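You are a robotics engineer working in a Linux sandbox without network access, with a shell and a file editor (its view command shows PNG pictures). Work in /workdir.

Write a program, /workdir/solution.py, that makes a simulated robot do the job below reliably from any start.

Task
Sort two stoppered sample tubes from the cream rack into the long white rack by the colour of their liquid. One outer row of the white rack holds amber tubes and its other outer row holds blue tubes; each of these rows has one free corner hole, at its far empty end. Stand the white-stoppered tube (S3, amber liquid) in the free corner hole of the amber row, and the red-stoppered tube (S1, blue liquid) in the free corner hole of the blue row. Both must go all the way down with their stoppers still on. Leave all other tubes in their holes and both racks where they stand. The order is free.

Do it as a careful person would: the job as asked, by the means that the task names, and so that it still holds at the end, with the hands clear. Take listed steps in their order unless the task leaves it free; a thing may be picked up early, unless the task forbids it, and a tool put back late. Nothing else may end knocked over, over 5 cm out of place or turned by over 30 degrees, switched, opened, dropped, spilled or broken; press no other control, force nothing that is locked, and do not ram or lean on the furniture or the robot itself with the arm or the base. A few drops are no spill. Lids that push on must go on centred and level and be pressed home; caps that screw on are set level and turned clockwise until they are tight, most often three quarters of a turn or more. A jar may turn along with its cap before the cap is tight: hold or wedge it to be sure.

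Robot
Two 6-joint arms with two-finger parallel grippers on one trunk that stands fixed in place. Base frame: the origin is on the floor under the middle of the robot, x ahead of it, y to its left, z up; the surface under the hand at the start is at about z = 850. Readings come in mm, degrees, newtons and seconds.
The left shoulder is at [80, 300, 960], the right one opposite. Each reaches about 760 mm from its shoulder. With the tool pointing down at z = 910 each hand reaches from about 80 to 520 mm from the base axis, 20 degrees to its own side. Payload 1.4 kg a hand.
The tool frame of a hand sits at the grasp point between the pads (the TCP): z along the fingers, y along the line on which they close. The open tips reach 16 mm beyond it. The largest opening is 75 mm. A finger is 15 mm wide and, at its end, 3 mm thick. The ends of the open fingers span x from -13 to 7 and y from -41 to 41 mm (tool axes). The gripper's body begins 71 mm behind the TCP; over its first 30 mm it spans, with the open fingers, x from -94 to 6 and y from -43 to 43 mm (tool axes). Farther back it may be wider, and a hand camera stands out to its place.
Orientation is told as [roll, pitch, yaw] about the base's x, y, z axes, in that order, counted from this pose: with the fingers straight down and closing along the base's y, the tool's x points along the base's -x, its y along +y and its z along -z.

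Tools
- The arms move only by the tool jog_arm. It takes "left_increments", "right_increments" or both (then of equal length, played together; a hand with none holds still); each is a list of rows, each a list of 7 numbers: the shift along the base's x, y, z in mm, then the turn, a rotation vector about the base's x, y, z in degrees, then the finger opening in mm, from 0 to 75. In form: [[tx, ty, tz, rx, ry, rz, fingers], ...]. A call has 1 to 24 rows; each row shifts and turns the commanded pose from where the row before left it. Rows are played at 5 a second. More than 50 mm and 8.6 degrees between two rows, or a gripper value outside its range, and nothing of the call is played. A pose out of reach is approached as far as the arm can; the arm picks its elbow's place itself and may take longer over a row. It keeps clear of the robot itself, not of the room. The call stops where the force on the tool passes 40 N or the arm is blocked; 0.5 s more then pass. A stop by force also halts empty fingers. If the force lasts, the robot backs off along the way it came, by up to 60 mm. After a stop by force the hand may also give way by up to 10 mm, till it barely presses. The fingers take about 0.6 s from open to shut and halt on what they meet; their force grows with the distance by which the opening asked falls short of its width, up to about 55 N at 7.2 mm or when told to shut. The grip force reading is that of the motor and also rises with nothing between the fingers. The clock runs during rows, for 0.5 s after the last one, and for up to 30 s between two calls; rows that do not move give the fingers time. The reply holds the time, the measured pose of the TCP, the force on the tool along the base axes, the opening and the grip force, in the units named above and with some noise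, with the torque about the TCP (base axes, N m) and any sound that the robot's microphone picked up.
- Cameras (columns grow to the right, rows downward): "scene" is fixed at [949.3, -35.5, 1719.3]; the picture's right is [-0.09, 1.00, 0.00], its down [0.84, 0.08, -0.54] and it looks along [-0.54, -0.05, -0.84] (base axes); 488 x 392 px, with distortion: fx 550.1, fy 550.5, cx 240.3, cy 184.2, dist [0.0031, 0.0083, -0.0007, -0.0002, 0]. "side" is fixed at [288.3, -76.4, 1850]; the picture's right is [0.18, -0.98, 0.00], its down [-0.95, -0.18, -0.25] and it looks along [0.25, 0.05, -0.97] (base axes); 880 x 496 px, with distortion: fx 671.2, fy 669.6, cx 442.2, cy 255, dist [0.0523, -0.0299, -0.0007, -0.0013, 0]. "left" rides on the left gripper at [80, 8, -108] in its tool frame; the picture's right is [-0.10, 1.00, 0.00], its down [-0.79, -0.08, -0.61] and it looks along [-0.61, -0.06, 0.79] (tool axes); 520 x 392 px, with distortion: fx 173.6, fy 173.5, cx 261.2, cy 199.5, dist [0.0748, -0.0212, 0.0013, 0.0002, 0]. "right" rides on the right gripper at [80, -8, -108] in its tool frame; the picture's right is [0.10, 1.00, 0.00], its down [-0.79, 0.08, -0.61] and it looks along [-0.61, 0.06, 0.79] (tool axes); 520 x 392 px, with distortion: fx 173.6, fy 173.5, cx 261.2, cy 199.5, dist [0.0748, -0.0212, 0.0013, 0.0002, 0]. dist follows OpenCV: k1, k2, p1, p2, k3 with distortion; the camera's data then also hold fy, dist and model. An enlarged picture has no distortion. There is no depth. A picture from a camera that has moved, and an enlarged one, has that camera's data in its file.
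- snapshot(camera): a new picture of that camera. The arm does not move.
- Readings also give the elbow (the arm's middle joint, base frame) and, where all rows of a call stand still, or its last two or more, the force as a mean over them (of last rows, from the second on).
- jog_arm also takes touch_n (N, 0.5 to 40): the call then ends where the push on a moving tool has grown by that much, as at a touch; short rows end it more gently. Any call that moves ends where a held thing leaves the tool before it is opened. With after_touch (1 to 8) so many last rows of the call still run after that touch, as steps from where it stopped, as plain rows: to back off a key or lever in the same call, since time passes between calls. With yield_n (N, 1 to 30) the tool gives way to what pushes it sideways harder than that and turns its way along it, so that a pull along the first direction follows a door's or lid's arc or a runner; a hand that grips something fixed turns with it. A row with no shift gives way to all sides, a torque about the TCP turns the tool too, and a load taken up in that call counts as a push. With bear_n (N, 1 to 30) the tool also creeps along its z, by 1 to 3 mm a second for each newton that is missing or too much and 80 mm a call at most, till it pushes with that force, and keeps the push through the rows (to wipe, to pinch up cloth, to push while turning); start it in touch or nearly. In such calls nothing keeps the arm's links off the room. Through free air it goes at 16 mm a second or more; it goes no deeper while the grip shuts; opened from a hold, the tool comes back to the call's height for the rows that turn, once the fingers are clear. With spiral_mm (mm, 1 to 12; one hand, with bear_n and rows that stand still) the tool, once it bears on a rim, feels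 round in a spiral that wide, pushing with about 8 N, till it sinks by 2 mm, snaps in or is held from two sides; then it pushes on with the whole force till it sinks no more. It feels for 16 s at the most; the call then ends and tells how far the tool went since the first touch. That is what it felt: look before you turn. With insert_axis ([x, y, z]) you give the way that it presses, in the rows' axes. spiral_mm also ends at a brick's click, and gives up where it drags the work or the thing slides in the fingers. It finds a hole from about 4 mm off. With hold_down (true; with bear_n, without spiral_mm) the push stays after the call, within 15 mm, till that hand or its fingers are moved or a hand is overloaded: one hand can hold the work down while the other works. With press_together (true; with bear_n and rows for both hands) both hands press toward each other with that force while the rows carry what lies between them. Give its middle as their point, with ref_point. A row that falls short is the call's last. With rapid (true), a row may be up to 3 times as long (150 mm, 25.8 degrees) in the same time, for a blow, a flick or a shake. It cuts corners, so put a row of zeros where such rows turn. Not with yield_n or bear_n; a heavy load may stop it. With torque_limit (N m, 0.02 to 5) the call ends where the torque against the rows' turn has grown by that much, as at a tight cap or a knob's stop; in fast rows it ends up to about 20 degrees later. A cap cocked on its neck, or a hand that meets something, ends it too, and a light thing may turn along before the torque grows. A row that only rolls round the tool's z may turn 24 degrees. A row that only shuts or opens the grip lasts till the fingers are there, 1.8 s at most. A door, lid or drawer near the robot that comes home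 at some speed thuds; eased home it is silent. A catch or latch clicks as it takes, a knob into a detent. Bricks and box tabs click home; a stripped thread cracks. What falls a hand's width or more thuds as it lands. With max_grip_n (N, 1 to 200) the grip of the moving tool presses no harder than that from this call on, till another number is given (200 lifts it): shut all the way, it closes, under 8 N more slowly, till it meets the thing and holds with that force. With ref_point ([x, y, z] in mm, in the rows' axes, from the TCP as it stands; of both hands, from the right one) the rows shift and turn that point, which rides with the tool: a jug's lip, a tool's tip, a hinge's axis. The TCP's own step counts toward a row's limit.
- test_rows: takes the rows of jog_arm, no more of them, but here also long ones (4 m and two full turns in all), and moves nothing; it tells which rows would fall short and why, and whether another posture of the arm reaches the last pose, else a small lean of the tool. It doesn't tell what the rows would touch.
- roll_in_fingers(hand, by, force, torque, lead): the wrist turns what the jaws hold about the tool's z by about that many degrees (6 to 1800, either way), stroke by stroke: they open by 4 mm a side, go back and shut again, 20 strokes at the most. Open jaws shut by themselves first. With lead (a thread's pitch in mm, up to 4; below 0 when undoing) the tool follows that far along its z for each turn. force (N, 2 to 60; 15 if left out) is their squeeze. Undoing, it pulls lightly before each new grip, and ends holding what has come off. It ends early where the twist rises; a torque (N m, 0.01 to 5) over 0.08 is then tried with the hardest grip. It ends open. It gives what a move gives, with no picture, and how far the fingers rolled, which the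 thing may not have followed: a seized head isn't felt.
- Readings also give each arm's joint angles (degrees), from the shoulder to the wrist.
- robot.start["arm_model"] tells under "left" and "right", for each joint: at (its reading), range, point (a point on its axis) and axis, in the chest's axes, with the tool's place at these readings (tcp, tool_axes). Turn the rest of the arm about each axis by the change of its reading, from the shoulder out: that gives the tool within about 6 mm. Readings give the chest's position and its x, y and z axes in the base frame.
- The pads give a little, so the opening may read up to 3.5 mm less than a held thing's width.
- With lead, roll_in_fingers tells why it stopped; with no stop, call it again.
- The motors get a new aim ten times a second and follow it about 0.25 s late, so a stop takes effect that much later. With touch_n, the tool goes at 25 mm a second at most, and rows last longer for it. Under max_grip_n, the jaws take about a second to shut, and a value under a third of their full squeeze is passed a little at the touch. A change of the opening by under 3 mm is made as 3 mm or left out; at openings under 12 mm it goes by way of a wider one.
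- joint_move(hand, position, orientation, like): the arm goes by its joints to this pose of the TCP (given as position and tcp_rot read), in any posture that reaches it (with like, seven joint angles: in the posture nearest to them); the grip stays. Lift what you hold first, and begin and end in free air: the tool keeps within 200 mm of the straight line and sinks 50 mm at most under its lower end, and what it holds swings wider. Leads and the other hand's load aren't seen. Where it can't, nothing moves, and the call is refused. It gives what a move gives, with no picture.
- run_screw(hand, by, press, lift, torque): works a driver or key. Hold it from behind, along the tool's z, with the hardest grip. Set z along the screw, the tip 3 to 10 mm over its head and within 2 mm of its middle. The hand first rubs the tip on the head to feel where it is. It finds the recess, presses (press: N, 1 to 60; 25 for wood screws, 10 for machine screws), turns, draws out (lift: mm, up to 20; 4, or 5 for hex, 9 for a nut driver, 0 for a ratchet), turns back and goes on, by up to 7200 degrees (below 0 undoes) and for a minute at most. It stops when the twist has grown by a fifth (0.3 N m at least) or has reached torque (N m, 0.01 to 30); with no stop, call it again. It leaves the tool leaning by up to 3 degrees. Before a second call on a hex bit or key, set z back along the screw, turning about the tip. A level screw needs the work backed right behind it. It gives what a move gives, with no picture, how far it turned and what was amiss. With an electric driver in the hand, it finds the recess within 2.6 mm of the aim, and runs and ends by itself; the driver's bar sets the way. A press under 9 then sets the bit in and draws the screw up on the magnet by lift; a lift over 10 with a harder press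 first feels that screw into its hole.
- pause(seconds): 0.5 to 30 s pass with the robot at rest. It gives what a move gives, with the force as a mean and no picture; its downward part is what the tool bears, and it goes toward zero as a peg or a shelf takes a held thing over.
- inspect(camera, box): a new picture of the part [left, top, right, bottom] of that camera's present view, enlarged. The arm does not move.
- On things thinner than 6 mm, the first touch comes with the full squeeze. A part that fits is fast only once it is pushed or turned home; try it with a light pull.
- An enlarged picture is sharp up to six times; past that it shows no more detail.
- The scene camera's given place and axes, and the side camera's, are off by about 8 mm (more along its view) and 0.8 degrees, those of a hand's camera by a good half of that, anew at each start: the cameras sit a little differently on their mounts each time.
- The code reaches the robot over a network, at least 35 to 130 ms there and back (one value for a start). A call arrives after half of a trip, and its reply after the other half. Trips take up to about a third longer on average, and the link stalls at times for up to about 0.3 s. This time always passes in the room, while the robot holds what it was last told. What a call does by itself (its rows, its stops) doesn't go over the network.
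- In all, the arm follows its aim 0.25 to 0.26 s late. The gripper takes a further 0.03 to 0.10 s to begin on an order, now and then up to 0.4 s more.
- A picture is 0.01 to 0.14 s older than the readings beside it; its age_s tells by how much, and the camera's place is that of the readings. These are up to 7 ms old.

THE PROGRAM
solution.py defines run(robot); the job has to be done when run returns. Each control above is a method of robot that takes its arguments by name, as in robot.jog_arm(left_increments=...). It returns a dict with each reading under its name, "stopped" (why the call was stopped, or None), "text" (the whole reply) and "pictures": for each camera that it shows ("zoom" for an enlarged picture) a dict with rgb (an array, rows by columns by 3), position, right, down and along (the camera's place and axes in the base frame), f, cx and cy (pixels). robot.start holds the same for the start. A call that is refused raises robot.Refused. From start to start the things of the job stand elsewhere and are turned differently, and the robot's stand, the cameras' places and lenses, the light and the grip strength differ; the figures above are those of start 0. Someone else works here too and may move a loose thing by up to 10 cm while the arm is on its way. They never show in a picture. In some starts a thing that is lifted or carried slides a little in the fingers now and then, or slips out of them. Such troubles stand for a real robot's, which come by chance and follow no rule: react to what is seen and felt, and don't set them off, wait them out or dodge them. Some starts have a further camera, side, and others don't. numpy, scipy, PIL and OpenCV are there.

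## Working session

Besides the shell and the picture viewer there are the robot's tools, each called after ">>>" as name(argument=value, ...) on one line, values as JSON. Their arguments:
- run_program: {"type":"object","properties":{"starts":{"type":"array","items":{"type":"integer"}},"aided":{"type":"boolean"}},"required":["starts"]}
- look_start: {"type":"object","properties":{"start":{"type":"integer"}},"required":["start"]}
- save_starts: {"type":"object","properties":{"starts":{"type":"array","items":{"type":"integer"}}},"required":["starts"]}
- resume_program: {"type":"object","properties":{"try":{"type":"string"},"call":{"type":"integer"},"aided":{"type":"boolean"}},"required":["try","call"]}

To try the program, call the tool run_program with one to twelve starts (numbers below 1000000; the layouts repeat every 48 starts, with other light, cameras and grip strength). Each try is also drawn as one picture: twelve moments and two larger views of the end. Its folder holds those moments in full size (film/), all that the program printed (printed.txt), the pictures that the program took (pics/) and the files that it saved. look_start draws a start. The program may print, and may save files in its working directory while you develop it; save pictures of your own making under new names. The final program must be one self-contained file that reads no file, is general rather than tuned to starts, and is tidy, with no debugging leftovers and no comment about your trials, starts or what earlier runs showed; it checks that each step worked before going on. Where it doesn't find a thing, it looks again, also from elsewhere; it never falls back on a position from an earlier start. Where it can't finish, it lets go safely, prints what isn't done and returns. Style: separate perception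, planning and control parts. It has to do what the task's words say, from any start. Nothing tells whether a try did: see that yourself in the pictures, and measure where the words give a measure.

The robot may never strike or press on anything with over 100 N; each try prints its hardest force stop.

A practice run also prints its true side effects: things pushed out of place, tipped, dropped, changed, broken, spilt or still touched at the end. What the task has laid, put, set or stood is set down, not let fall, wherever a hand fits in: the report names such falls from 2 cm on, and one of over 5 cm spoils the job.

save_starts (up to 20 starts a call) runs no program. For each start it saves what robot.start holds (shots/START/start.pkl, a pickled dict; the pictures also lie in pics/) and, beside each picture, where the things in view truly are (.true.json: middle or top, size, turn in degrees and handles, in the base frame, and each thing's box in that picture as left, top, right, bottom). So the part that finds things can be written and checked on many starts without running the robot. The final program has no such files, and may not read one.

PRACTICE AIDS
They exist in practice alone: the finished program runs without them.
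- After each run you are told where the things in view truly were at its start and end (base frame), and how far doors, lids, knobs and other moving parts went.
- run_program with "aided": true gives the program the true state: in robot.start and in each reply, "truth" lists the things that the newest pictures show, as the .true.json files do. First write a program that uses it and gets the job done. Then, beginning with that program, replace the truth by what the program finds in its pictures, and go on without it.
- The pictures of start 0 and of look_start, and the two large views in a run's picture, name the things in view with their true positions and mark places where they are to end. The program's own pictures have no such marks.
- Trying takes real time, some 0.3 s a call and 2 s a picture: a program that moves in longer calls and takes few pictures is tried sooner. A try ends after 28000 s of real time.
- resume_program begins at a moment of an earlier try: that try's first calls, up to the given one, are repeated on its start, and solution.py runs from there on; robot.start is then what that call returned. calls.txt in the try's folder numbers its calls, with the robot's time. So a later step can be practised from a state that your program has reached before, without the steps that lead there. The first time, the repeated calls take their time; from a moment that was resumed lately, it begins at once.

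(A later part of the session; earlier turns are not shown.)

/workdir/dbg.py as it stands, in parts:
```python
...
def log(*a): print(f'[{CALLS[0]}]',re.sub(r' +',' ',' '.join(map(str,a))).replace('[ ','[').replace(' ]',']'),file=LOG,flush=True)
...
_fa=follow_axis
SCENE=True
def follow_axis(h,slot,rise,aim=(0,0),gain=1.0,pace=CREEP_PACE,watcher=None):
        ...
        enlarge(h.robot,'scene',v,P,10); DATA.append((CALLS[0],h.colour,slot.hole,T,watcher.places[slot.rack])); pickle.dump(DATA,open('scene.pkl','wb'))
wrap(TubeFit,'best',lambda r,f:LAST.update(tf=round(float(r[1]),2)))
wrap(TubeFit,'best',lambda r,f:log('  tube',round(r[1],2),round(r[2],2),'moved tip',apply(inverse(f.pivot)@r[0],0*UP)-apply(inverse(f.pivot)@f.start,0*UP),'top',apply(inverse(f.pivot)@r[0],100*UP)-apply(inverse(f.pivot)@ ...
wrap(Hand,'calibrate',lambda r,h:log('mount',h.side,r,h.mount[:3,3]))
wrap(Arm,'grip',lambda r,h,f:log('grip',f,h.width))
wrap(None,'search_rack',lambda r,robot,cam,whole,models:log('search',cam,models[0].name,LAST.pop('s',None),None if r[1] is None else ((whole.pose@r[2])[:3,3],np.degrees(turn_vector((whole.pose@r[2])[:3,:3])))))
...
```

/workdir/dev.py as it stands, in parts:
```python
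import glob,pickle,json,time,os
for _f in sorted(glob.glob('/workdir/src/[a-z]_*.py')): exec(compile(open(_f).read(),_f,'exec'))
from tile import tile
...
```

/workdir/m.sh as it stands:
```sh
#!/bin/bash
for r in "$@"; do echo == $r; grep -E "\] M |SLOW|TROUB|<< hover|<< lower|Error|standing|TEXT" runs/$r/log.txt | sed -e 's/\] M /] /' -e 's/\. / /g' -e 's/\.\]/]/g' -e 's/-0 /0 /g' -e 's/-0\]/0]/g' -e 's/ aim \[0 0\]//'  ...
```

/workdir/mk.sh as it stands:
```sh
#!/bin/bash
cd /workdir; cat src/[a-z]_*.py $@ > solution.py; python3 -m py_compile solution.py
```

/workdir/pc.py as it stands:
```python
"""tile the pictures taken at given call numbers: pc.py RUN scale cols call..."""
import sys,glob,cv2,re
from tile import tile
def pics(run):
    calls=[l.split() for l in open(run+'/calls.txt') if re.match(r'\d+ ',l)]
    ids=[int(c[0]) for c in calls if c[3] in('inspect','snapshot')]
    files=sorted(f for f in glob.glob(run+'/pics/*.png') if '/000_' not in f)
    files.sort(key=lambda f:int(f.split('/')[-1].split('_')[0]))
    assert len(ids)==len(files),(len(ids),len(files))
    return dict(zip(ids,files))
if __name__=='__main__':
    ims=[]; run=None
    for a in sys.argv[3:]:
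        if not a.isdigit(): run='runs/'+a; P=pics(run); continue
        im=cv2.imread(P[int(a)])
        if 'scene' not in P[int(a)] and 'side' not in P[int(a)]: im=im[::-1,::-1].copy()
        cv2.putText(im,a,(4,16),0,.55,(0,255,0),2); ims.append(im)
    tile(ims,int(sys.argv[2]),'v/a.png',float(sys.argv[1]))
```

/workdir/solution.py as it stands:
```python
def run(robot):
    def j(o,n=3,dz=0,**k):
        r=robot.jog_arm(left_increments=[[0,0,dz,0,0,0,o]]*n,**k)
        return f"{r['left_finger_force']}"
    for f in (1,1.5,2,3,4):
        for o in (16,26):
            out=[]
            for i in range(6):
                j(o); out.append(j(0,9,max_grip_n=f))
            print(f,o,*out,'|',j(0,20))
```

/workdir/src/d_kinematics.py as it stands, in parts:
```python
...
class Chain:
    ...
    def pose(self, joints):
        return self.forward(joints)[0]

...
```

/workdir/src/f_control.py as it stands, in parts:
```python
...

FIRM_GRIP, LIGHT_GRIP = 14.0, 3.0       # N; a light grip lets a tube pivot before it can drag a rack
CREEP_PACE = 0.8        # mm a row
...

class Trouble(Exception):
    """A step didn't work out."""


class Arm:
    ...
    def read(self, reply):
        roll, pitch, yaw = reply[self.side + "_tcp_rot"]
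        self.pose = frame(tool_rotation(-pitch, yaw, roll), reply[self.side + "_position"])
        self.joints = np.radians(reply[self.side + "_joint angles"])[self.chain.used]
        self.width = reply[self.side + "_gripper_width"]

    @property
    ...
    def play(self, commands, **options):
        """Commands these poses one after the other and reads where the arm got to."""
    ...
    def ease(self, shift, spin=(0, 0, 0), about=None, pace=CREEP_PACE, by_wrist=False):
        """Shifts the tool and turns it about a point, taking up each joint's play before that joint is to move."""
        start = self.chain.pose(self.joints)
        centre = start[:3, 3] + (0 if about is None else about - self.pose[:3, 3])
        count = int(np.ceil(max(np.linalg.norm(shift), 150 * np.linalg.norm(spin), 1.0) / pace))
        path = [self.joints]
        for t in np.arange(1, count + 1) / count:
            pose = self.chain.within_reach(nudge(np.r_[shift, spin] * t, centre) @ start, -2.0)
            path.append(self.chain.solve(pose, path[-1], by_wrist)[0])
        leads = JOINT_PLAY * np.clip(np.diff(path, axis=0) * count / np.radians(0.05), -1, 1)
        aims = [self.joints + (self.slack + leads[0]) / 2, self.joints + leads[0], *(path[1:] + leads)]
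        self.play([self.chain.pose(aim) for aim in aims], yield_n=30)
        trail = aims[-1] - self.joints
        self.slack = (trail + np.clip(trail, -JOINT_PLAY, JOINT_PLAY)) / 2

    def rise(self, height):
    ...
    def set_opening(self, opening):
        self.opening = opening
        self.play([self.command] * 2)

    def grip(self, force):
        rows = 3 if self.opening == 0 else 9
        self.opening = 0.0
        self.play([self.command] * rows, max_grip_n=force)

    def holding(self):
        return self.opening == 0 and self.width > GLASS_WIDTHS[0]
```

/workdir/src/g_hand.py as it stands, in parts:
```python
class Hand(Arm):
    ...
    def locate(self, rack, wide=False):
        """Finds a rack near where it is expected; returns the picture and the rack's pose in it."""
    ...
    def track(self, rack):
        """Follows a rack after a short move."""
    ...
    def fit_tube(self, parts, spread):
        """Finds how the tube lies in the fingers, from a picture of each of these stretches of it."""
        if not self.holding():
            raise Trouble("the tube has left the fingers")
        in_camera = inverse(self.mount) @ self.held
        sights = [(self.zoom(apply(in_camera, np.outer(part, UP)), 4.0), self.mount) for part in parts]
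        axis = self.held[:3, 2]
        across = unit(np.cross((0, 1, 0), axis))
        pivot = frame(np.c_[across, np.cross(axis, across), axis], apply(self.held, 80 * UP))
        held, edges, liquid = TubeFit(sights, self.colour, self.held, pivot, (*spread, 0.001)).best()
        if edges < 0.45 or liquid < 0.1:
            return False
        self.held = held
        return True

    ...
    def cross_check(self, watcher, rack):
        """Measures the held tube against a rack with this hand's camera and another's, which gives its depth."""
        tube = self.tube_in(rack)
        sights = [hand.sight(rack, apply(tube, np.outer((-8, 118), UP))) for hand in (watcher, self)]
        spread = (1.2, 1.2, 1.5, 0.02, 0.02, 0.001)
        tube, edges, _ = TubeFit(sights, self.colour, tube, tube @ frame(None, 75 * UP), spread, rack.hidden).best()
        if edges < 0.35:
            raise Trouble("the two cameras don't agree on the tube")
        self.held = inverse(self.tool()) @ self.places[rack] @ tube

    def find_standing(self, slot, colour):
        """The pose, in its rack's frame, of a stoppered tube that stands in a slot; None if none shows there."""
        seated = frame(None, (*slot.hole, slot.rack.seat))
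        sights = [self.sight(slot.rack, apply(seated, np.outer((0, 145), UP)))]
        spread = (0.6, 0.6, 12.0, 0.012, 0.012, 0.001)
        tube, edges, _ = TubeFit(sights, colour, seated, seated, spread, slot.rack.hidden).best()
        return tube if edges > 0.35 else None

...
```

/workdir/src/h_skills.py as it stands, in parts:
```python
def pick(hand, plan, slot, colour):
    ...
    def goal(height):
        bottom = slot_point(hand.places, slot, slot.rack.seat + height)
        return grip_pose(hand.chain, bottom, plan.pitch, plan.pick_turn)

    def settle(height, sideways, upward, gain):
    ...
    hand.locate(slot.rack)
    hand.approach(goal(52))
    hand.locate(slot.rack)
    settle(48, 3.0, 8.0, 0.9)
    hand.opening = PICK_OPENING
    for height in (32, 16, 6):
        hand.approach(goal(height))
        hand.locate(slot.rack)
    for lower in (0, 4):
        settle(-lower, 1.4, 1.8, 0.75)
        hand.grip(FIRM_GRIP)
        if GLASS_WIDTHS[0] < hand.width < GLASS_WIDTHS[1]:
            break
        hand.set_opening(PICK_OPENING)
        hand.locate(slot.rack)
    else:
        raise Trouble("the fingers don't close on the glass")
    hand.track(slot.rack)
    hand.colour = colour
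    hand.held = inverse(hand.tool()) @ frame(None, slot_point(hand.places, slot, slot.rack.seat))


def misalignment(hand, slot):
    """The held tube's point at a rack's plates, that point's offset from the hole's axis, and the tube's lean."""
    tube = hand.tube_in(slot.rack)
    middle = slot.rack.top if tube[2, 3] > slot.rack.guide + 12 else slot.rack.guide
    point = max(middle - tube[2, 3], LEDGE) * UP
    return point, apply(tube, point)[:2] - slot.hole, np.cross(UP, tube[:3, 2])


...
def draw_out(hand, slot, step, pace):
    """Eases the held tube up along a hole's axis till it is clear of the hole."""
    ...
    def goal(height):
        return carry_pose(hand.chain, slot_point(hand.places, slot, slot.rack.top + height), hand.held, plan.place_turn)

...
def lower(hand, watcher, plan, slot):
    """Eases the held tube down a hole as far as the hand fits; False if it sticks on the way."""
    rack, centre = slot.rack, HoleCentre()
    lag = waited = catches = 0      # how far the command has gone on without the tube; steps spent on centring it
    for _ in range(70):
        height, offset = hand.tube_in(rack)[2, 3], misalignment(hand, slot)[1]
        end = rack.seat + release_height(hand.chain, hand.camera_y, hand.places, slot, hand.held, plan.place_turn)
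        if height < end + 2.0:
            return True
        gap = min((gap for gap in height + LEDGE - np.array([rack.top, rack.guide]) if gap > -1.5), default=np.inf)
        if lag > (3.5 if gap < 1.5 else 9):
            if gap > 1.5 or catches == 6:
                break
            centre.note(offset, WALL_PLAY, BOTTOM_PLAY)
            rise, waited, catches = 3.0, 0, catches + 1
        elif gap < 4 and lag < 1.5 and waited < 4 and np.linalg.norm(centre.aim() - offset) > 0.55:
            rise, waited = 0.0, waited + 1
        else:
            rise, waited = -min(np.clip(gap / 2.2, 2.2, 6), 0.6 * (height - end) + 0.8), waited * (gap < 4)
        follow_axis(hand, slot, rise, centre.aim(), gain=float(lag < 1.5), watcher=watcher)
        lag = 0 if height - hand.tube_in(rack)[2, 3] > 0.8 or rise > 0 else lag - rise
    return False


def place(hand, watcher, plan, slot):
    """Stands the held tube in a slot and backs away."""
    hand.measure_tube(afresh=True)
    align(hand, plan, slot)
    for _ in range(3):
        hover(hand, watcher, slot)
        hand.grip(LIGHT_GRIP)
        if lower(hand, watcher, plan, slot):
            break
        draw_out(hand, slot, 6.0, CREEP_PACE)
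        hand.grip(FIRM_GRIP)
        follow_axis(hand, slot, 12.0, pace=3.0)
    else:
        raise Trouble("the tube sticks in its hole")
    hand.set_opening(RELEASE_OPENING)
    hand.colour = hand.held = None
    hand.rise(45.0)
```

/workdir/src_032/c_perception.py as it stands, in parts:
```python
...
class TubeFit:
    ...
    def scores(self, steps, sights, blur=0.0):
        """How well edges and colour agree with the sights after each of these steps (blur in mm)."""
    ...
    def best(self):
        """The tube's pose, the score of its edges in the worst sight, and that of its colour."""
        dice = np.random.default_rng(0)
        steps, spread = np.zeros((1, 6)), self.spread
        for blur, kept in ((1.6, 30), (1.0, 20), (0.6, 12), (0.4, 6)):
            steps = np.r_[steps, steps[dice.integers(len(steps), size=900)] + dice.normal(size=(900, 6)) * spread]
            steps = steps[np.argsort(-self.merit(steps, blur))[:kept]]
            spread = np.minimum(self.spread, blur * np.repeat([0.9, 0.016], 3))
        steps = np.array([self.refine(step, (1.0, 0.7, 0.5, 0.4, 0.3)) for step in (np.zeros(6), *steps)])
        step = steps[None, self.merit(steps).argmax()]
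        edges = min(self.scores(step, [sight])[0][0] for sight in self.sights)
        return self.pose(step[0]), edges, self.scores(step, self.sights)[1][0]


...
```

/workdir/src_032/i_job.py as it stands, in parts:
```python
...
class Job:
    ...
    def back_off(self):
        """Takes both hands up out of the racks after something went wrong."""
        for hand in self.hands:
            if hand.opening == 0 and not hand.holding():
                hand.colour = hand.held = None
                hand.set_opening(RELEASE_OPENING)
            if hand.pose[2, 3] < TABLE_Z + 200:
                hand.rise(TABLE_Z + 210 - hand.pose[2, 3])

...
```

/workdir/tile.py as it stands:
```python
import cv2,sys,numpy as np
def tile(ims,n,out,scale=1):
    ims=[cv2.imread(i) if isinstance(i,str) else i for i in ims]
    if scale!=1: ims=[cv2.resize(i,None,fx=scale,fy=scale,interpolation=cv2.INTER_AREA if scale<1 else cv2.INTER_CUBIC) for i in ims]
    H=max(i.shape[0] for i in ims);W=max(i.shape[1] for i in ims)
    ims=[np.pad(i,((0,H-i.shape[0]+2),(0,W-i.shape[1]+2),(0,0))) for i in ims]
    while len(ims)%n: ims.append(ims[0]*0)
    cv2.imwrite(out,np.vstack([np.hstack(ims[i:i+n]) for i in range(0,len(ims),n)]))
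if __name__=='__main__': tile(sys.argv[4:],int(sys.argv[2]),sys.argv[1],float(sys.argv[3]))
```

```bash
cd /workdir; cat > ed.py <<'E'
def sub(f,a,b):
    f='/workdir/'+(f if f.endswith('.py') else __import__('glob').glob(f'/workdir/src/{f}_*.py')[0][9:])
    s=open(f).read(); assert s.count(a)==1,(f,s.count(a),a); open(f,'w').write(s.replace(a,b))
def between(f,a,b,new):
    f='/workdir/'+(f if f.endswith('.py') else __import__('glob').glob(f'/workdir/src/{f}_*.py')[0][9:])
    s=open(f).read(); assert s.count(a)==1,(f,s.count(a),a); i=s.index(a); j=s.index(b,i+1) if b else len(s); open(f,'w').write(s[:i]+new+s[j:])
E
python3 - <<'E'
from ed import *
between('f','FIRM_GRIP, LIGHT_GRIP','\n\nclass Trouble','''GRIP_LIMIT = 1.5        # N; a light grip lets a tube pivot in the fingers before it can drag a rack
LIGHT_SQUEEZE = (3.0, 10.0)     # what the grip force should read then
GLASS_WIDTHS = (9.0, 12.4)      # what the opening reads when the pads are on a tube's glass
CREEP_PACE = 0.8        # mm a row
JOINT_PLAY = np.radians([0.2, 0.76, 0.27, 0.24, 0.25, 0.25])    # how far friction lets each joint trail its aim
''')
sub('f','''        self.width = reply[self.side + "_gripper_width"]
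''','''        self.width, self.squeeze = reply[self.side + "_gripper_width"], reply[self.side + "_finger_force"]
''')
sub('f','''        trail = aims[-1] - self.joints
        self.slack = (trail + np.clip(trail, -JOINT_PLAY, JOINT_PLAY)) / 2
''','''        way = np.sign(leads[-1])
        followed = (self.joints - path[0]) * way > np.radians(0.15)
        self.slack = np.where(followed, way * JOINT_PLAY, np.clip(aims[-1] - self.joints, -JOINT_PLAY, JOINT_PLAY))
''')
between('f','    def grip(self','    def holding','''    def grip(self):
        self.opening = 0.0
        self.play([self.command] * 9, max_grip_n=GRIP_LIMIT)

''')
between('h','    for lower in (0, 4):','    hand.track(slot.rack)\n    hand.colour','''    lower = 0.0
    for _ in range(6):
        settle(-lower, 1.4, 1.8, 0.75)
        hand.grip()
        if GLASS_WIDTHS[0] < hand.width < GLASS_WIDTHS[1] and LIGHT_SQUEEZE[0] < hand.squeeze < LIGHT_SQUEEZE[1]:
            break
        if hand.width > GLASS_WIDTHS[1] and hand.squeeze > LIGHT_SQUEEZE[0]:    # the pads are on the stopper
            lower = 4.0
        hand.set_opening(PICK_OPENING)
        hand.locate(slot.rack)
    else:
        raise Trouble("the fingers don't close lightly on the glass")
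''')
sub('h','        hand.grip(LIGHT_GRIP)\n','')
sub('h','        hand.grip(FIRM_GRIP)\n','')
sub('h','rise, waited, catches = 3.0, 0','rise, waited, catches = lag + 1.5, 0')
sub('c','''        """The tube's pose, the score of its edges in the worst sight, and that of its colour."""''','''        """The tube's pose, the score of its edges in each sight, and that of its colour."""''')
sub('c','edges = min(self.scores(step, [sight])[0][0] for sight in self.sights)','edges = [self.scores(step, [sight])[0][0] for sight in self.sights]')
sub('g','if edges < 0.45 or','if min(edges) < 0.45 or')
sub('g','''        if edges < 0.35:
            raise''','''        if edges[0] < 0.35 or edges[1] < 0.15:
            raise''')
sub('g','return tube if edges > 0.35','return tube if edges[0] > 0.35')
sub('i','''            if hand.pose[2, 3] < TABLE_Z + 200:''','''            for slot in (self.goal(hand.colour), self.sources.get(hand.colour)) if hand.holding() else ():
                if slot and np.linalg.norm(misalignment(hand, slot)[1]) < 8.0:
                    with contextlib.suppress(Trouble):
                        draw_out(hand, slot, 6.0, CREEP_PACE)
            if hand.pose[2, 3] < TABLE_Z + 200:''')
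sub('dbg.py',"LAST.update(tf=round(float(r[1]),2))","LAST.update(tf=np.array(r[1])*100//1)")
sub('dbg.py',"log('  tube',round(r[1],2)","log('  tube',100*np.array(r[1])//1")
sub('dbg.py',"lambda r,h,f:log('grip',f,h.width)","lambda r,h:log('GRIP',h.width,h.squeeze)")
sub('dbg.py',"SCENE=True","SCENE=False")
E
sed -i 's/standing|TEXT/standing|TEXT|GRIP/' m.sh; ./mk.sh dbg.py
```

```text
(no output)
```

>>> run_program(starts=[8,1,9,3])

```text
start 8: the program ran to its end; ended at 557 s after 576 calls; force stops 0; side effects: sample is still touched; picture: runs/040_start8/film.png
truly, at the start (base frame, mm): sample tube middle [437.0, 156.0, 905.0], turned -90.0 degrees; white rack back row hole 15 top [647.0, -204.0, 887.0], turned -90.0 degrees; sample tube middle [437.0, 208.0, 905.0], turned -90.0 degrees; white rack front row hole 1 top [581.0, 8.0, 887.0], turned -90.0 degrees; tube stopper middle [437.0, 208.0, 957.0], turned -90.0 degrees; glass test tube middle [462.0, 181.0, 905.0], turned -90.0 degrees; tube stopper middle [437.0, 156.0, 957.0], turned -90.0 degrees; cream tube rack middle [450.0, 142.0, 881.0], turned -90.0 degrees; glass test tube middle [462.0, 130.0, 905.0], turned -90.0 degrees; glass test tube middle [583.0, -204.0, 937.0], turned -90.0 degrees; glass test tube middle [583.0, -189.0, 937.0], turned -90.0 degrees; blank tube middle [437.0, 78.0, 905.0], turned -90.0 degrees; glass test tube middle [583.0, -174.0, 937.0], turned -90.0 degrees; glass test tube middle [583.0, -159.0, 937.0], turned -90.0 degrees; glass test tube middle [582.0, -143.0, 937.0], turned -90.0 degrees; glass test tube middle [582.0, -128.0, 937.0], turned -90.0 degrees
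truly, at the end (base frame, mm): sample tube middle [484.0, -375.0, 1102.0], turned -147.0 degrees; white rack back row hole 15 top [647.0, -204.0, 887.0], turned -90.0 degrees; sample tube middle [581.0, 9.0, 937.0], turned -87.0 degrees; white rack front row hole 1 top [581.0, 8.0, 887.0], turned -90.0 degrees; tube stopper middle [486.0, -375.0, 1153.0], turned -147.0 degrees; glass test tube middle [583.0, -204.0, 937.0], turned -90.0 degrees; glass test tube middle [583.0, -189.0, 937.0], turned -90.0 degrees; glass test tube middle [583.0, -174.0, 937.0], turned -90.0 degrees; glass test tube middle [583.0, -159.0, 937.0], turned -90.0 degrees; vortex mixer speed dial middle [578.0, 648.0, 883.0], turned to 0.0 degrees (shut 0.0, open 140.0); controller power switch middle [637.0, -544.0, 913.0], turned to -9.0 degrees (shut -9.0, open 9.0); glass test tube middle [582.0, -143.0, 937.0], turned -90.0 degrees; glass test tube middle [582.0, -128.0, 937.0], turned -90.0 degrees; vortex mixer mode dial middle [578.0, 703.0, 883.0], turned to 50.0 degrees (shut 0.0, open 100.0); glass test tube middle [582.0, -113.0, 937.0], turned -90.0 degrees; vortex mixer cup middle [677.0, 675.0, 951.0], slid to -0.0 (shut 0.0, open 3.0)
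truly, parts that move: vortex mixer speed dial turns from 0 (shut) to 140 (open) degrees: 0 at the start, 0 to 0 on the way, 0 at the end; controller power switch turns from -9 (shut) to 9 (open) degrees: -9 at the start, -9 to -9 on the way, -9 at the end; vortex mixer mode dial turns from 0 (shut) to 100 (open) degrees: 50 at the start, 50 to 50 on the way, 50 at the end; vortex mixer cup slides from 0 (shut) to 3 (open) mm: -0 at the start, -0 to -0 on the way, -0 at the end; controller test button slides from 0 (shut) to 2 (open) mm: -0 at the start, -0 to -0 on the way, -0 at the end
the two cameras don't agree on the tube
the two cameras don't agree on the tube
the two cameras don't agree on the tube
the two cameras don't agree on the tube
the two cameras don't agree on the tube
S1 (blue, red stopper) is in its hole
S3 (amber, white stopper) is NOT in its hole

start 1: the program ran to its end; ended at 521 s after 524 calls; force stops 0; side effects: sample is still touched; picture: runs/040_start1/film.png
truly, at the start (base frame, mm): sample tube middle [559.0, 204.0, 905.0], turned -90.0 degrees; white rack back row hole 15 top [769.0, -156.0, 887.0], turned -90.0 degrees; sample tube middle [559.0, 256.0, 905.0], turned -90.0 degrees; white rack front row hole 1 top [703.0, 56.0, 887.0], turned -90.0 degrees; tube stopper middle [559.0, 256.0, 957.0], turned -90.0 degrees; glass test tube middle [584.0, 229.0, 905.0], turned -90.0 degrees; tube stopper middle [559.0, 204.0, 957.0], turned -90.0 degrees; cream tube rack middle [572.0, 190.0, 881.0], turned -90.0 degrees; glass test tube middle [584.0, 178.0, 905.0], turned -90.0 degrees; blank tube middle [559.0, 126.0, 905.0], turned -90.0 degrees; glass test tube middle [705.0, -156.0, 937.0],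 turned -90.0 degrees; glass test tube middle [705.0, -141.0, 937.0], turned -90.0 degrees; vortex mixer speed dial middle [578.0, 598.0, 883.0], turned to 0.0 degrees (shut 0.0, open 140.0); glass test tube middle [705.0, -126.0, 937.0], turned -90.0 degrees; glass test tube middle [705.0, -111.0, 937.0], turned -90.0 degrees; glass test tube middle [704.0, -95.0, 937.0], turned -90.0 degrees
truly, at the end (base frame, mm): sample tube middle [488.0, -369.0, 1084.0], turned -146.0 degrees; white rack back row hole 15 top [769.0, -156.0, 887.0], turned -90.0 degrees; sample tube middle [703.0, 56.0, 937.0], turned -95.0 degrees; white rack front row hole 1 top [703.0, 56.0, 887.0], turned -90.0 degrees; tube stopper middle [494.0, -371.0, 1135.0], turned -146.0 degrees; vortex mixer speed dial middle [578.0, 598.0, 883.0], turned to 0.0 degrees (shut 0.0, open 140.0); vortex mixer mode dial middle [578.0, 653.0, 883.0], turned to 50.0 degrees (shut 0.0, open 100.0); controller power switch middle [637.0, -594.0, 913.0], turned to -9.0 degrees (shut -9.0, open 9.0); vortex mixer cup middle [677.0, 625.0, 951.0], slid to -0.0 (shut 0.0, open 3.0); glass test tube middle [705.0, -156.0, 937.0], turned -90.0 degrees; vortex mixer middle [665.0, 625.0, 893.0], turned -90.0 degrees; glass test tube middle [705.0, -141.0, 937.0], turned -90.0 degrees; colorimeter filter dial middle [614.0, 784.0, 921.0], turned to 0.0 degrees (shut 0.0, open 110.0); glass test tube middle [705.0, -126.0, 937.0], turned -90.0 degrees; glass test tube middle [705.0, -111.0, 937.0], turned -90.0 degrees; controller test button middle [635.0, -659.0, 909.0], slid to -0.0 (shut 0.0, open 2.0)
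truly, parts that move: vortex mixer speed dial turns from 0 (shut) to 140 (open) degrees: 0 at the start, 0 to 0 on the way, 0 at the end; vortex mixer mode dial turns from 0 (shut) to 100 (open) degrees: 50 at the start, 50 to 50 on the way, 50 at the end; vortex mixer cup slides from 0 (shut) to 3 (open) mm: -0 at the start, -0 to -0 on the way, -0 at the end; controller power switch turns from -9 (shut) to 9 (open) degrees: -9 at the start, -9 to -9 on the way, -9 at the end; colorimeter filter dial turns from 0 (shut) to 110 (open) degrees: 0 at the start, 0 to 0 on the way, 0 at the end; controller test button slides from 0 (shut) to 2 (open) mm: -0 at the start, -0 to -0 on the way, -0 at the end
the two cameras don't agree on the tube
the two cameras don't agree on the tube
the two cameras don't agree on the tube
the two cameras don't agree on the tube
the two cameras don't agree on the tube
S1 (blue, red stopper) is in its hole
S3 (amber, white stopper) is NOT in its hole

start 9: the program ran to its end; ended at 377 s after 378 calls; force stops 0; side effects: sample is still touched; picture: runs/040_start9/film.png
truly, at the start (base frame, mm): sample tube middle [383.0, 154.0, 905.0], turned -90.0 degrees; white rack back row hole 15 top [592.0, -206.0, 887.0], turned -90.0 degrees; sample tube middle [383.0, 206.0, 905.0], turned -90.0 degrees; white rack front row hole 1 top [526.0, 6.0, 887.0], turned -90.0 degrees; tube stopper middle [383.0, 206.0, 957.0], turned -90.0 degrees; glass test tube middle [408.0, 179.0, 905.0], turned -90.0 degrees; cream tube rack middle [396.0, 140.0, 881.0], turned -90.0 degrees; tube stopper middle [383.0, 154.0, 957.0], turned -90.0 degrees; glass test tube middle [528.0, -206.0, 937.0], turned -90.0 degrees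; glass test tube middle [408.0, 128.0, 905.0], turned -90.0 degrees; glass test tube middle [528.0, -191.0, 937.0], turned -90.0 degrees; glass test tube middle [528.0, -176.0, 937.0], turned -90.0 degrees; glass test tube middle [528.0, -161.0, 937.0], turned -90.0 degrees; glass test tube middle [527.0, -145.0, 937.0], turned -90.0 degrees; glass test tube middle [527.0, -130.0, 937.0], turned -90.0 degrees; blank tube middle [383.0, 76.0, 905.0], turned -90.0 degrees
truly, at the end (base frame, mm): sample tube middle [382.0, 153.0, 905.0], turned -90.0 degrees; white rack back row hole 15 top [592.0, -206.0, 887.0], turned -90.0 degrees; sample tube middle [393.0, 571.0, 1082.0], turned -34.0 degrees; white rack front row hole 1 top [526.0, 6.0, 887.0], turned -90.0 degrees; tube stopper middle [396.0, 575.0, 1133.0], turned -34.0 degrees; glass test tube middle [528.0, -206.0, 937.0], turned -90.0 degrees; glass test tube middle [528.0, -191.0, 937.0], turned -90.0 degrees; glass test tube middle [528.0, -176.0, 937.0], turned -90.0 degrees; glass test tube middle [528.0, -161.0, 937.0], turned -90.0 degrees; vortex mixer speed dial middle [578.0, 548.0, 883.0], turned to 0.0 degrees (shut 0.0, open 140.0); vortex mixer mode dial middle [578.0, 603.0, 883.0], turned to 50.0 degrees (shut 0.0, open 100.0); glass test tube middle [527.0, -145.0, 937.0], turned -90.0 degrees; glass test tube middle [527.0, -130.0, 937.0], turned -90.0 degrees; glass test tube middle [527.0, -115.0, 937.0], turned -90.0 degrees; vortex mixer middle [665.0, 575.0, 893.0], turned -90.0 degrees; glass test tube middle [592.0, -99.0, 937.0], turned -90.0 degrees
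truly, parts that move: vortex mixer speed dial turns from 0 (shut) to 140 (open) degrees: 0 at the start, 0 to 0 on the way, 0 at the end; vortex mixer mode dial turns from 0 (shut) to 100 (open) degrees: 50 at the start, 50 to 50 on the way, 50 at the end; vortex mixer cup slides from 0 (shut) to 3 (open) mm: -0 at the start, -0 to -0 on the way, -0 at the end; colorimeter filter dial turns from 0 (shut) to 110 (open) degrees: 0 at the start, 0 to 0 on the way, 0 at the end
the two cameras don't agree on the tube
the two cameras don't agree on the tube
the two cameras don't agree on the tube
the tube doesn't show between the fingers
the two cameras don't agree on the tube
S1 (blue, red stopper) is NOT in its hole
S3 (amber, white stopper) is NOT in its hole

start 3: the program ran to its end; ended at 498 s after 510 calls; force stops 0; side effects: sample is still touched; picture: runs/040_start3/film.png
truly, at the start (base frame, mm): sample tube middle [533.0, 204.0, 905.0], turned -90.0 degrees; white rack back row hole 15 top [743.0, -156.0, 887.0], turned -90.0 degrees; sample tube middle [533.0, 256.0, 905.0], turned -90.0 degrees; white rack front row hole 1 top [677.0, 56.0, 887.0], turned -90.0 degrees; tube stopper middle [533.0, 256.0, 957.0], turned -90.0 degrees; glass test tube middle [558.0, 229.0, 905.0], turned -90.0 degrees; tube stopper middle [533.0, 204.0, 957.0], turned -90.0 degrees; cream tube rack middle [546.0, 190.0, 881.0], turned -90.0 degrees; glass test tube middle [558.0, 178.0, 905.0], turned -90.0 degrees; blank tube middle [533.0, 126.0, 905.0], turned -90.0 degrees; glass test tube middle [679.0, -156.0, 937.0], turned -90.0 degrees; glass test tube middle [679.0, -141.0, 937.0], turned -90.0 degrees; glass test tube middle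 [679.0, -126.0, 937.0], turned -90.0 degrees; glass test tube middle [679.0, -111.0, 937.0], turned -90.0 degrees; vortex mixer speed dial middle [578.0, 598.0, 883.0], turned to 0.0 degrees (shut 0.0, open 140.0); glass test tube middle [678.0, -95.0, 937.0], turned -90.0 degrees
truly, at the end (base frame, mm): sample tube middle [502.0, -370.0, 1070.0], turned -154.0 degrees; white rack back row hole 15 top [743.0, -156.0, 887.0], turned -90.0 degrees; sample tube middle [677.0, 57.0, 937.0], turned -116.0 degrees; white rack front row hole 1 top [677.0, 56.0, 887.0], turned -90.0 degrees; tube stopper middle [502.0, -374.0, 1122.0], turned -154.0 degrees; vortex mixer speed dial middle [578.0, 598.0, 883.0], turned to 0.0 degrees (shut 0.0, open 140.0); vortex mixer mode dial middle [578.0, 653.0, 883.0], turned to 50.0 degrees (shut 0.0, open 100.0); controller power switch middle [637.0, -594.0, 913.0], turned to -9.0 degrees (shut -9.0, open 9.0); glass test tube middle [679.0, -156.0, 937.0], turned -90.0 degrees; vortex mixer cup middle [677.0, 625.0, 951.0], slid to -0.0 (shut 0.0, open 3.0); glass test tube middle [679.0, -141.0, 937.0], turned -90.0 degrees; glass test tube middle [679.0, -126.0, 937.0], turned -90.0 degrees; glass test tube middle [679.0, -111.0, 937.0], turned -90.0 degrees; vortex mixer middle [665.0, 625.0, 893.0], turned -90.0 degrees; colorimeter filter dial middle [614.0, 784.0, 921.0], turned to 0.0 degrees (shut 0.0, open 110.0); glass test tube middle [678.0, -95.0, 937.0], turned -90.0 degrees
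truly, parts that move: vortex mixer speed dial turns from 0 (shut) to 140 (open) degrees: 0 at the start, 0 to 0 on the way, 0 at the end; vortex mixer mode dial turns from 0 (shut) to 100 (open) degrees: 50 at the start, 50 to 50 on the way, 50 at the end; vortex mixer cup slides from 0 (shut) to 3 (open) mm: -0 at the start, -0 to -0 on the way, -0 at the end; controller power switch turns from -9 (shut) to 9 (open) degrees: -9 at the start, -9 to -9 on the way, -9 at the end; colorimeter filter dial turns from 0 (shut) to 110 (open) degrees: 0 at the start, 0 to 0 on the way, 0 at the end; colorimeter power switch turns from -9 (shut) to 9 (open) degrees: -9 at the start, -9 to -9 on the way, -9 at the end
the two cameras don't agree on the tube
the two cameras don't agree on the tube
the two cameras don't agree on the tube
the right arm was stopped: stopped in row 11 (right hand): the arm was blocked; the commanded pose is now the measured one
the right camera doesn't see the white rack where it should be
S1 (blue, red stopper) is in its hole
S3 (amber, white stopper) is NOT in its hole
```

```bash
cd /workdir; for s in 8 1 9 3; do echo == $s; grep -B1 TROUBLE runs/040_start$s/log.txt | grep "  tube\|\] tube" | sed -e 's/moved tip//' | cut -c1-80; done; ./m.sh 040_start8 | sed -n 1,24p
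```

```text
== 8
[121]  tube [30. 82.] 0.93  [0.1 -0. 0.] top [0. -0. 0.]
[362]  tube [30. 76.] 0.71  [0.3 0.3 -0.] top [-0. -0. -0.]
[473]  tube [25. 84.] 0.66  [1.2 1.2 0.3] top [0.5 0.7 0.5]
[540]  tube [30. 41.] 0.51  [-0.6 -0.2 -9.4] top [-0.9 -1.2 -4.3]
[573]  tube [11. 46.] 0.53  [-6.6 -6.7 -8.1] top [-3.2 -3.3 -3.1]
== 1
[268]  tube [34. 87.] 0.64  [0.3 0.5 0.] top [-0.2 -0.2 0.]
[372]  tube [34. 83.] 0.6  [0.3 0. -0.] top [-0.2 -0.1 -0.]
[447]  tube [32. 76.] 0.65  [-0.6 0. -0.8] top [0.2 0. 0.1]
[493]  tube [24. 24.] 0.58  [-1.4 -0.3 -3.2] top [-3.4 1. -1.5]
[521]  tube [28. 13.] 0.59  [-2.8 -2.6 -4.6] top [-3.9 1.7 -2.9]
== 9
[192]  tube [30. 76.] 0.74  [0.2 -0.1 0.1] top [0.1 0.1 0.1]
[292]  tube [34. 79.] 0.84  [-0.5 0.1 -1.2] top [1.5 -0.5 0.6]
[333]  tube [19. 32.] 0.28  [-0.8 0.4 -22.8] top [0.3 -1.1 -14.6]
[349]  tube [44. 65.] 1.04  [2.4 0.3 -2.1] top [2.1 0. -2.1]
[375]  tube [-6. 51.] 0.23  [-2.6 1. -20.1] top [-0. -1.1 -11.9]
== 3
[314]  tube [32. 77.] 0.68  [0.9 0.6 0.2] top [0.1 0.5 0.2]
[356]  tube [19. 81.] 0.58  [-2.6 -3. -0.4] top [-0.6 -0.7 -0.5]
[450]  tube [33. 83.] 0.69  [0.5 0.2 0.] top [-0.2 0.1 0.]
== 040_start8
40 GRIP 11.7 5.8
77 -6.0 g dz -6.1 z 18.7 off [-0.7 0.7] g [-0.2 0.5] in [-9.9 2.4 84] sp 88 [56 81]
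81 -6.0 g dz -10.1 z 8.5 off [-1.2 -0.2] g [-0.6 -0.3] in [-10.1 2.5 83.8] sp 93 [59 81]
85 -3.9 g dz -1.3 z 7.8 off [0.5 0.5] g [0.5 0.5] in [-10.1 2.6 83.8] sp 95 [56 80]
89 -3.6 g dz -3.2 z 4.9 off [1.2 0.5] g [1.1 0.4] in [-10.3 2.6 83.7] sp 97 [53 87]
93 -2.4 g dz -3.3 z 0.5 off [0.2 -0.8] g [0.2 -0.7] in [-10.4 2.6 83.6] sp 100 [53 87]
93 << hover None
97 -2.8 g dz -2.3 z -1.0 off [0.4 0] g [0.2 0.1] in [-10.4 2.7 83.7] sp 100 [52 87]
101 -2.2 g dz -3.7 z -4.8 off [0.1 0.4] g [0 0.3] in [-10.5 2.8 83.7] sp 102 [51 91]
105 -2.2 g dz -1.5 z -6.1 off [0.1 0.4] g [0.1 0.2] in [-10.5 2.8 83.7] sp 102 [52 90]
109 -2.2 g dz -1.8 z -8.0 off [0.3 0.2] g [0.4 0.1] in [-10.6 2.8 83.7] sp 103 [47 89]
113 -6.0 g dz -6.1 z -14.1 off [0.5 0.1] g [0.8 0] in [-10.9 2.9 83.5] sp 105 [38 92]
117 -6.0 g dz -6.7 z -20.7 off [-0.1 -0.3] g [0 -0.4] in [-11 3 83.6] sp 108 [38 86]
121 TROUBLE the two cameras don't agree on the tube None
123 6.0 g dz 3.4 z -19.8 off [0 0.2] g [0 0.1] in [-11 3 83.6] sp 109 [30 82]
125 6.0 g dz 7.8 z -11.9 off [0.8 -0.4] g [0.6 -0.3] in [-11 3 83.6] sp 105 [30 82]
127 6.0 g dz 6.7 z -5.8 off [-0.2 -0.9] g [-0.2 -0.9] in [-11 3 83.6] sp 102 [30 82]
129 6.0 g dz 4.3 z -1.4 off [-0.3 -0.4] g [-0.2 -0.2] in [-11 3 83.6] sp 100 [30 82]
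131 6.0 g dz 8.0 z 6.7 off [-0.6 -0.1] g [-0.7 0.2] in [-11 3 83.6] sp 97 [30 82]
163 -6.0 g dz -9.9 z 15.4 off [-0.4 0.6] g [0.3 0] in [-10.1 2.5 83.9] sp 86 [53 86]
167 -6.0 g dz -4.0 z 10.6 off [0 -0.6] g [0.5 -0.7] in [-10.2 2.5 83.8] sp 91 [52 88]
171 -4.8 g dz -7.4 z 3.9 off [0.6 1] g [0.6 0.7] in [-10.4 2.6 83.7] sp 96 [55 89]
175 -2.1 g dz -1.0 z 2.7 off [0.4 0.3] g [0.4 0.1] in [-10.4 2.6 83.7] sp 97 [55 90]
```

```bash
cd /workdir; python3 pc.py 0.8 4 040_start8 120 361 539 572 040_start9 332 374 040_start3 355 040_start1 492; grep -B7 -A1 -m1 "STOPPED" runs/040_start3/log.txt | cut -c1-150
```

```text
[468] r white [0.43, 0.78] tip [-264.6 -60. 50.3] lean [32.1 5.8] lead [-1.6 0.1 4.4] w 11.8 spare 40 place [702.6 -41.2 869.3] tilt [0.1 6.6 0.]
[472] l white [0.67, 0.94] grip pt [-301.9 28.4 246.1] pitch 52.3 lead [1.2 -1.9 -5.5] w 25.9 spare 25 place [702.2 -62.1 857.9] tilt [-1.8 4. 0.]
[472] >> place
[473]  tube [78.] 0.45 moved tip [2.7 -0.3 0.2] top [-0.1 0.1 0.2]
[475]  tube [74. 84.] 0.43 moved tip [-3.1 0.2 -0.5] top [-1.4 -0.1 -0.5]
[475] >> align
[477] r white [0.29, 0.85] tip [-88.9 -18.5 40.] lean [13. 2.5] lead [2.2 3.5 -5.6] w 11.8 spare 11 
[478] STOPPED stopped in row 11 (right hand): the arm was blocked; the commanded pose is now the measured one
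[478] TROUBLE the right arm was stopped: stopped in row 11 (right hand): the arm was blocked; the commanded pose is now the measured one None
```

View /workdir/v/a.png

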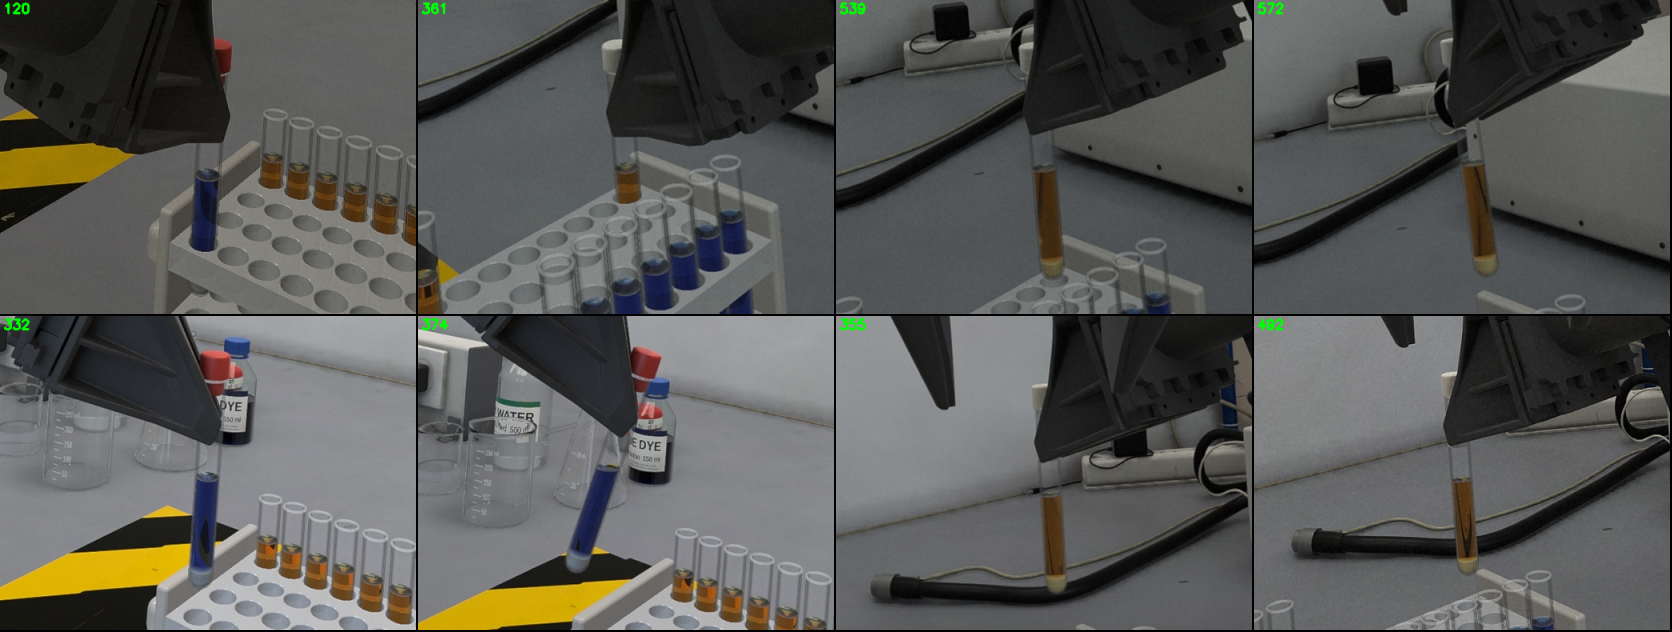

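```bash
cd /workdir; ./m.sh 040_start9 | sed -n 2,200p | awk '{print}' | cut -c1-100 | sed -n '1,3p;12,60p' | grep -v hover | awk 'NR%2==1 || /TROUB/' ; grep -E "^\[(32[0-9]|33[0-3])\] +tube" runs/040_start9/log.txt | cut -c1-90
```

```text
40 GRIP 11.7 2.7
80 -6.0 g dz -4.9 z 18.5 off [-0.5 -0.3] g [-0.7 -0.2] in [-8.1 2.2 84] sp 116 [66 89]
116 -2.2 g dz -1.1 z -2.1 off [-0.2 -1.3] g [0 -1] in [-8.6 2.6 83.9] sp 127 [64 85]
124 0.0 g dz -0.1 z -2.2 off [0.4 0.7] g [-0.2 0.3] in [-8.6 3 83.9] sp 129 [63 83]
132 0.0 g dz -0.7 z -3.2 off [-0.6 0.3] g [-0.6 0.1] in [-9.1 3 83.7] sp 129 [57 88]
140 -2.2 - dz -2.7 z -6.5 off [-0.3 -0.4] g [-0.2 -0.4] in [-9.3 2.9 83.6] sp 130 [55 88]
148 -6.0 g dz -6.0 z -13.9 off [0 -0.5] g [0.1 -0.4] in [-9.5 3 83.6] sp 135 [42 87]
156 -6.0 g dz -7.8 z -25.5 off [-0.4 -0.8] g [-0.1 -0.3] in [-9.6 3.1 83.6] sp 140 [38 79]
164 -4.0 g dz -4.1 z -35.0 off [-0.1 -0.5] g [0 -0.5] in [-9.4 3 83.7] sp 145 [44 77]
172 0.0 g dz -0.6 z -37.6 off [0.1 -0.3] g [-0.2 -0.5] in [-9.3 3.2 83.6] sp 147 [43 83]
180 -2.2 g dz -0.5 z -39.5 off [-0.1 -0.4] g [-0.3 -0.6] in [-9.4 3.2 83.6] sp 147 [49 80]
188 -6.0 g dz -6.0 z -47.6 off [-0.2 -0.9] g [-0.6 -1.1] in [-9.7 3.3 83.6] sp 152 [37 86]
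192 TROUBLE the two cameras don't agree on the tube None
194 6.0 g dz 6.5 z -46.5 off [-0.5 -1.2] g [-1 -1.2] in [-9.7 3.3 83.6] sp 153 [30 76]
198 6.0 g dz 4.8 z -35.8 off [-0.6 -1.5] g [-0.7 -1.7] in [-9.7 3.3 83.6] sp 148 [30 76]
202 6.0 g dz 6.0 z -24.1 off [-0.7 -0.4] g [-0.9 -0.4] in [-9.7 3.3 83.6] sp 144 [30 76]
206 6.0 g dz 7.4 z -12.0 off [-0.3 -1.3] g [-0.7 -1.3] in [-9.7 3.3 83.6] sp 138 [30 76]
210 6.0 g dz 5.1 z -0.0 off [-3.3 -3.2] g [-3.1 -3.3] in [-9.7 3.3 83.6] sp 132 [30 76]
244 -6.0 g dz -7.3 z 15.6 off [-0.3 1] g [-0.1 0.5] in [-7.8 2.1 84.2] sp 113 [64 82]
252 -4.6 g dz -4.8 z 5.7 off [0.4 -1.3] g [-0.2 -1.4] in [-7.9 2.5 84.4] sp 120 [66 85]
260 -1.9 g dz -2.4 z 1.4 off [0.2 0.1] g [-0.1 0] in [-7.9 2.7 84.3] sp 122 [66 85]
268 0.0 g dz -0.7 z -3.2 off [-0.1 0.8] g [0 0.6] in [-8.5 2.7 84.1] sp 125 [50 86]
276 0.0 g dz 2.2 z -2.8 off [0.4 -0.9] g [0.3 -1] in [-8.3 2.7 84.4] sp 124 [49 87]
284 -2.2 g dz 0.1 z -3.0 off [-0.1 0.1] g [-0.3 -0.2] in [-8.3 2.8 85.5] sp 126 [46 87]
292 TROUBLE the two cameras don't agree on the tube None
296 6.0 g dz 6.6 z 1.4 off [-1.5 0] g [-1.1 0] in [-8.2 2.4 87.3] sp 122 [34 79]
329 -6.0 g dz -5.9 z 11.0 off [-0.5 0.7] g [-1.2 0] in [-4.6 2.5 98.5] sp 114 [44 46]
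[325]  tube [42. 57.] 0.96 moved tip [-5.1 1.9 -3.2] top [-3.1 1.1 -1.3]
[329]  tube [44. 46.] 0.85 moved tip [0.4 0.6 -3.6] top [-0.6 -0.8 0.3]
[333]  tube [19. 32.] 0.28 moved tip [-0.8 0.4 -22.8] top [0.3 -1.1 -14.6]
```

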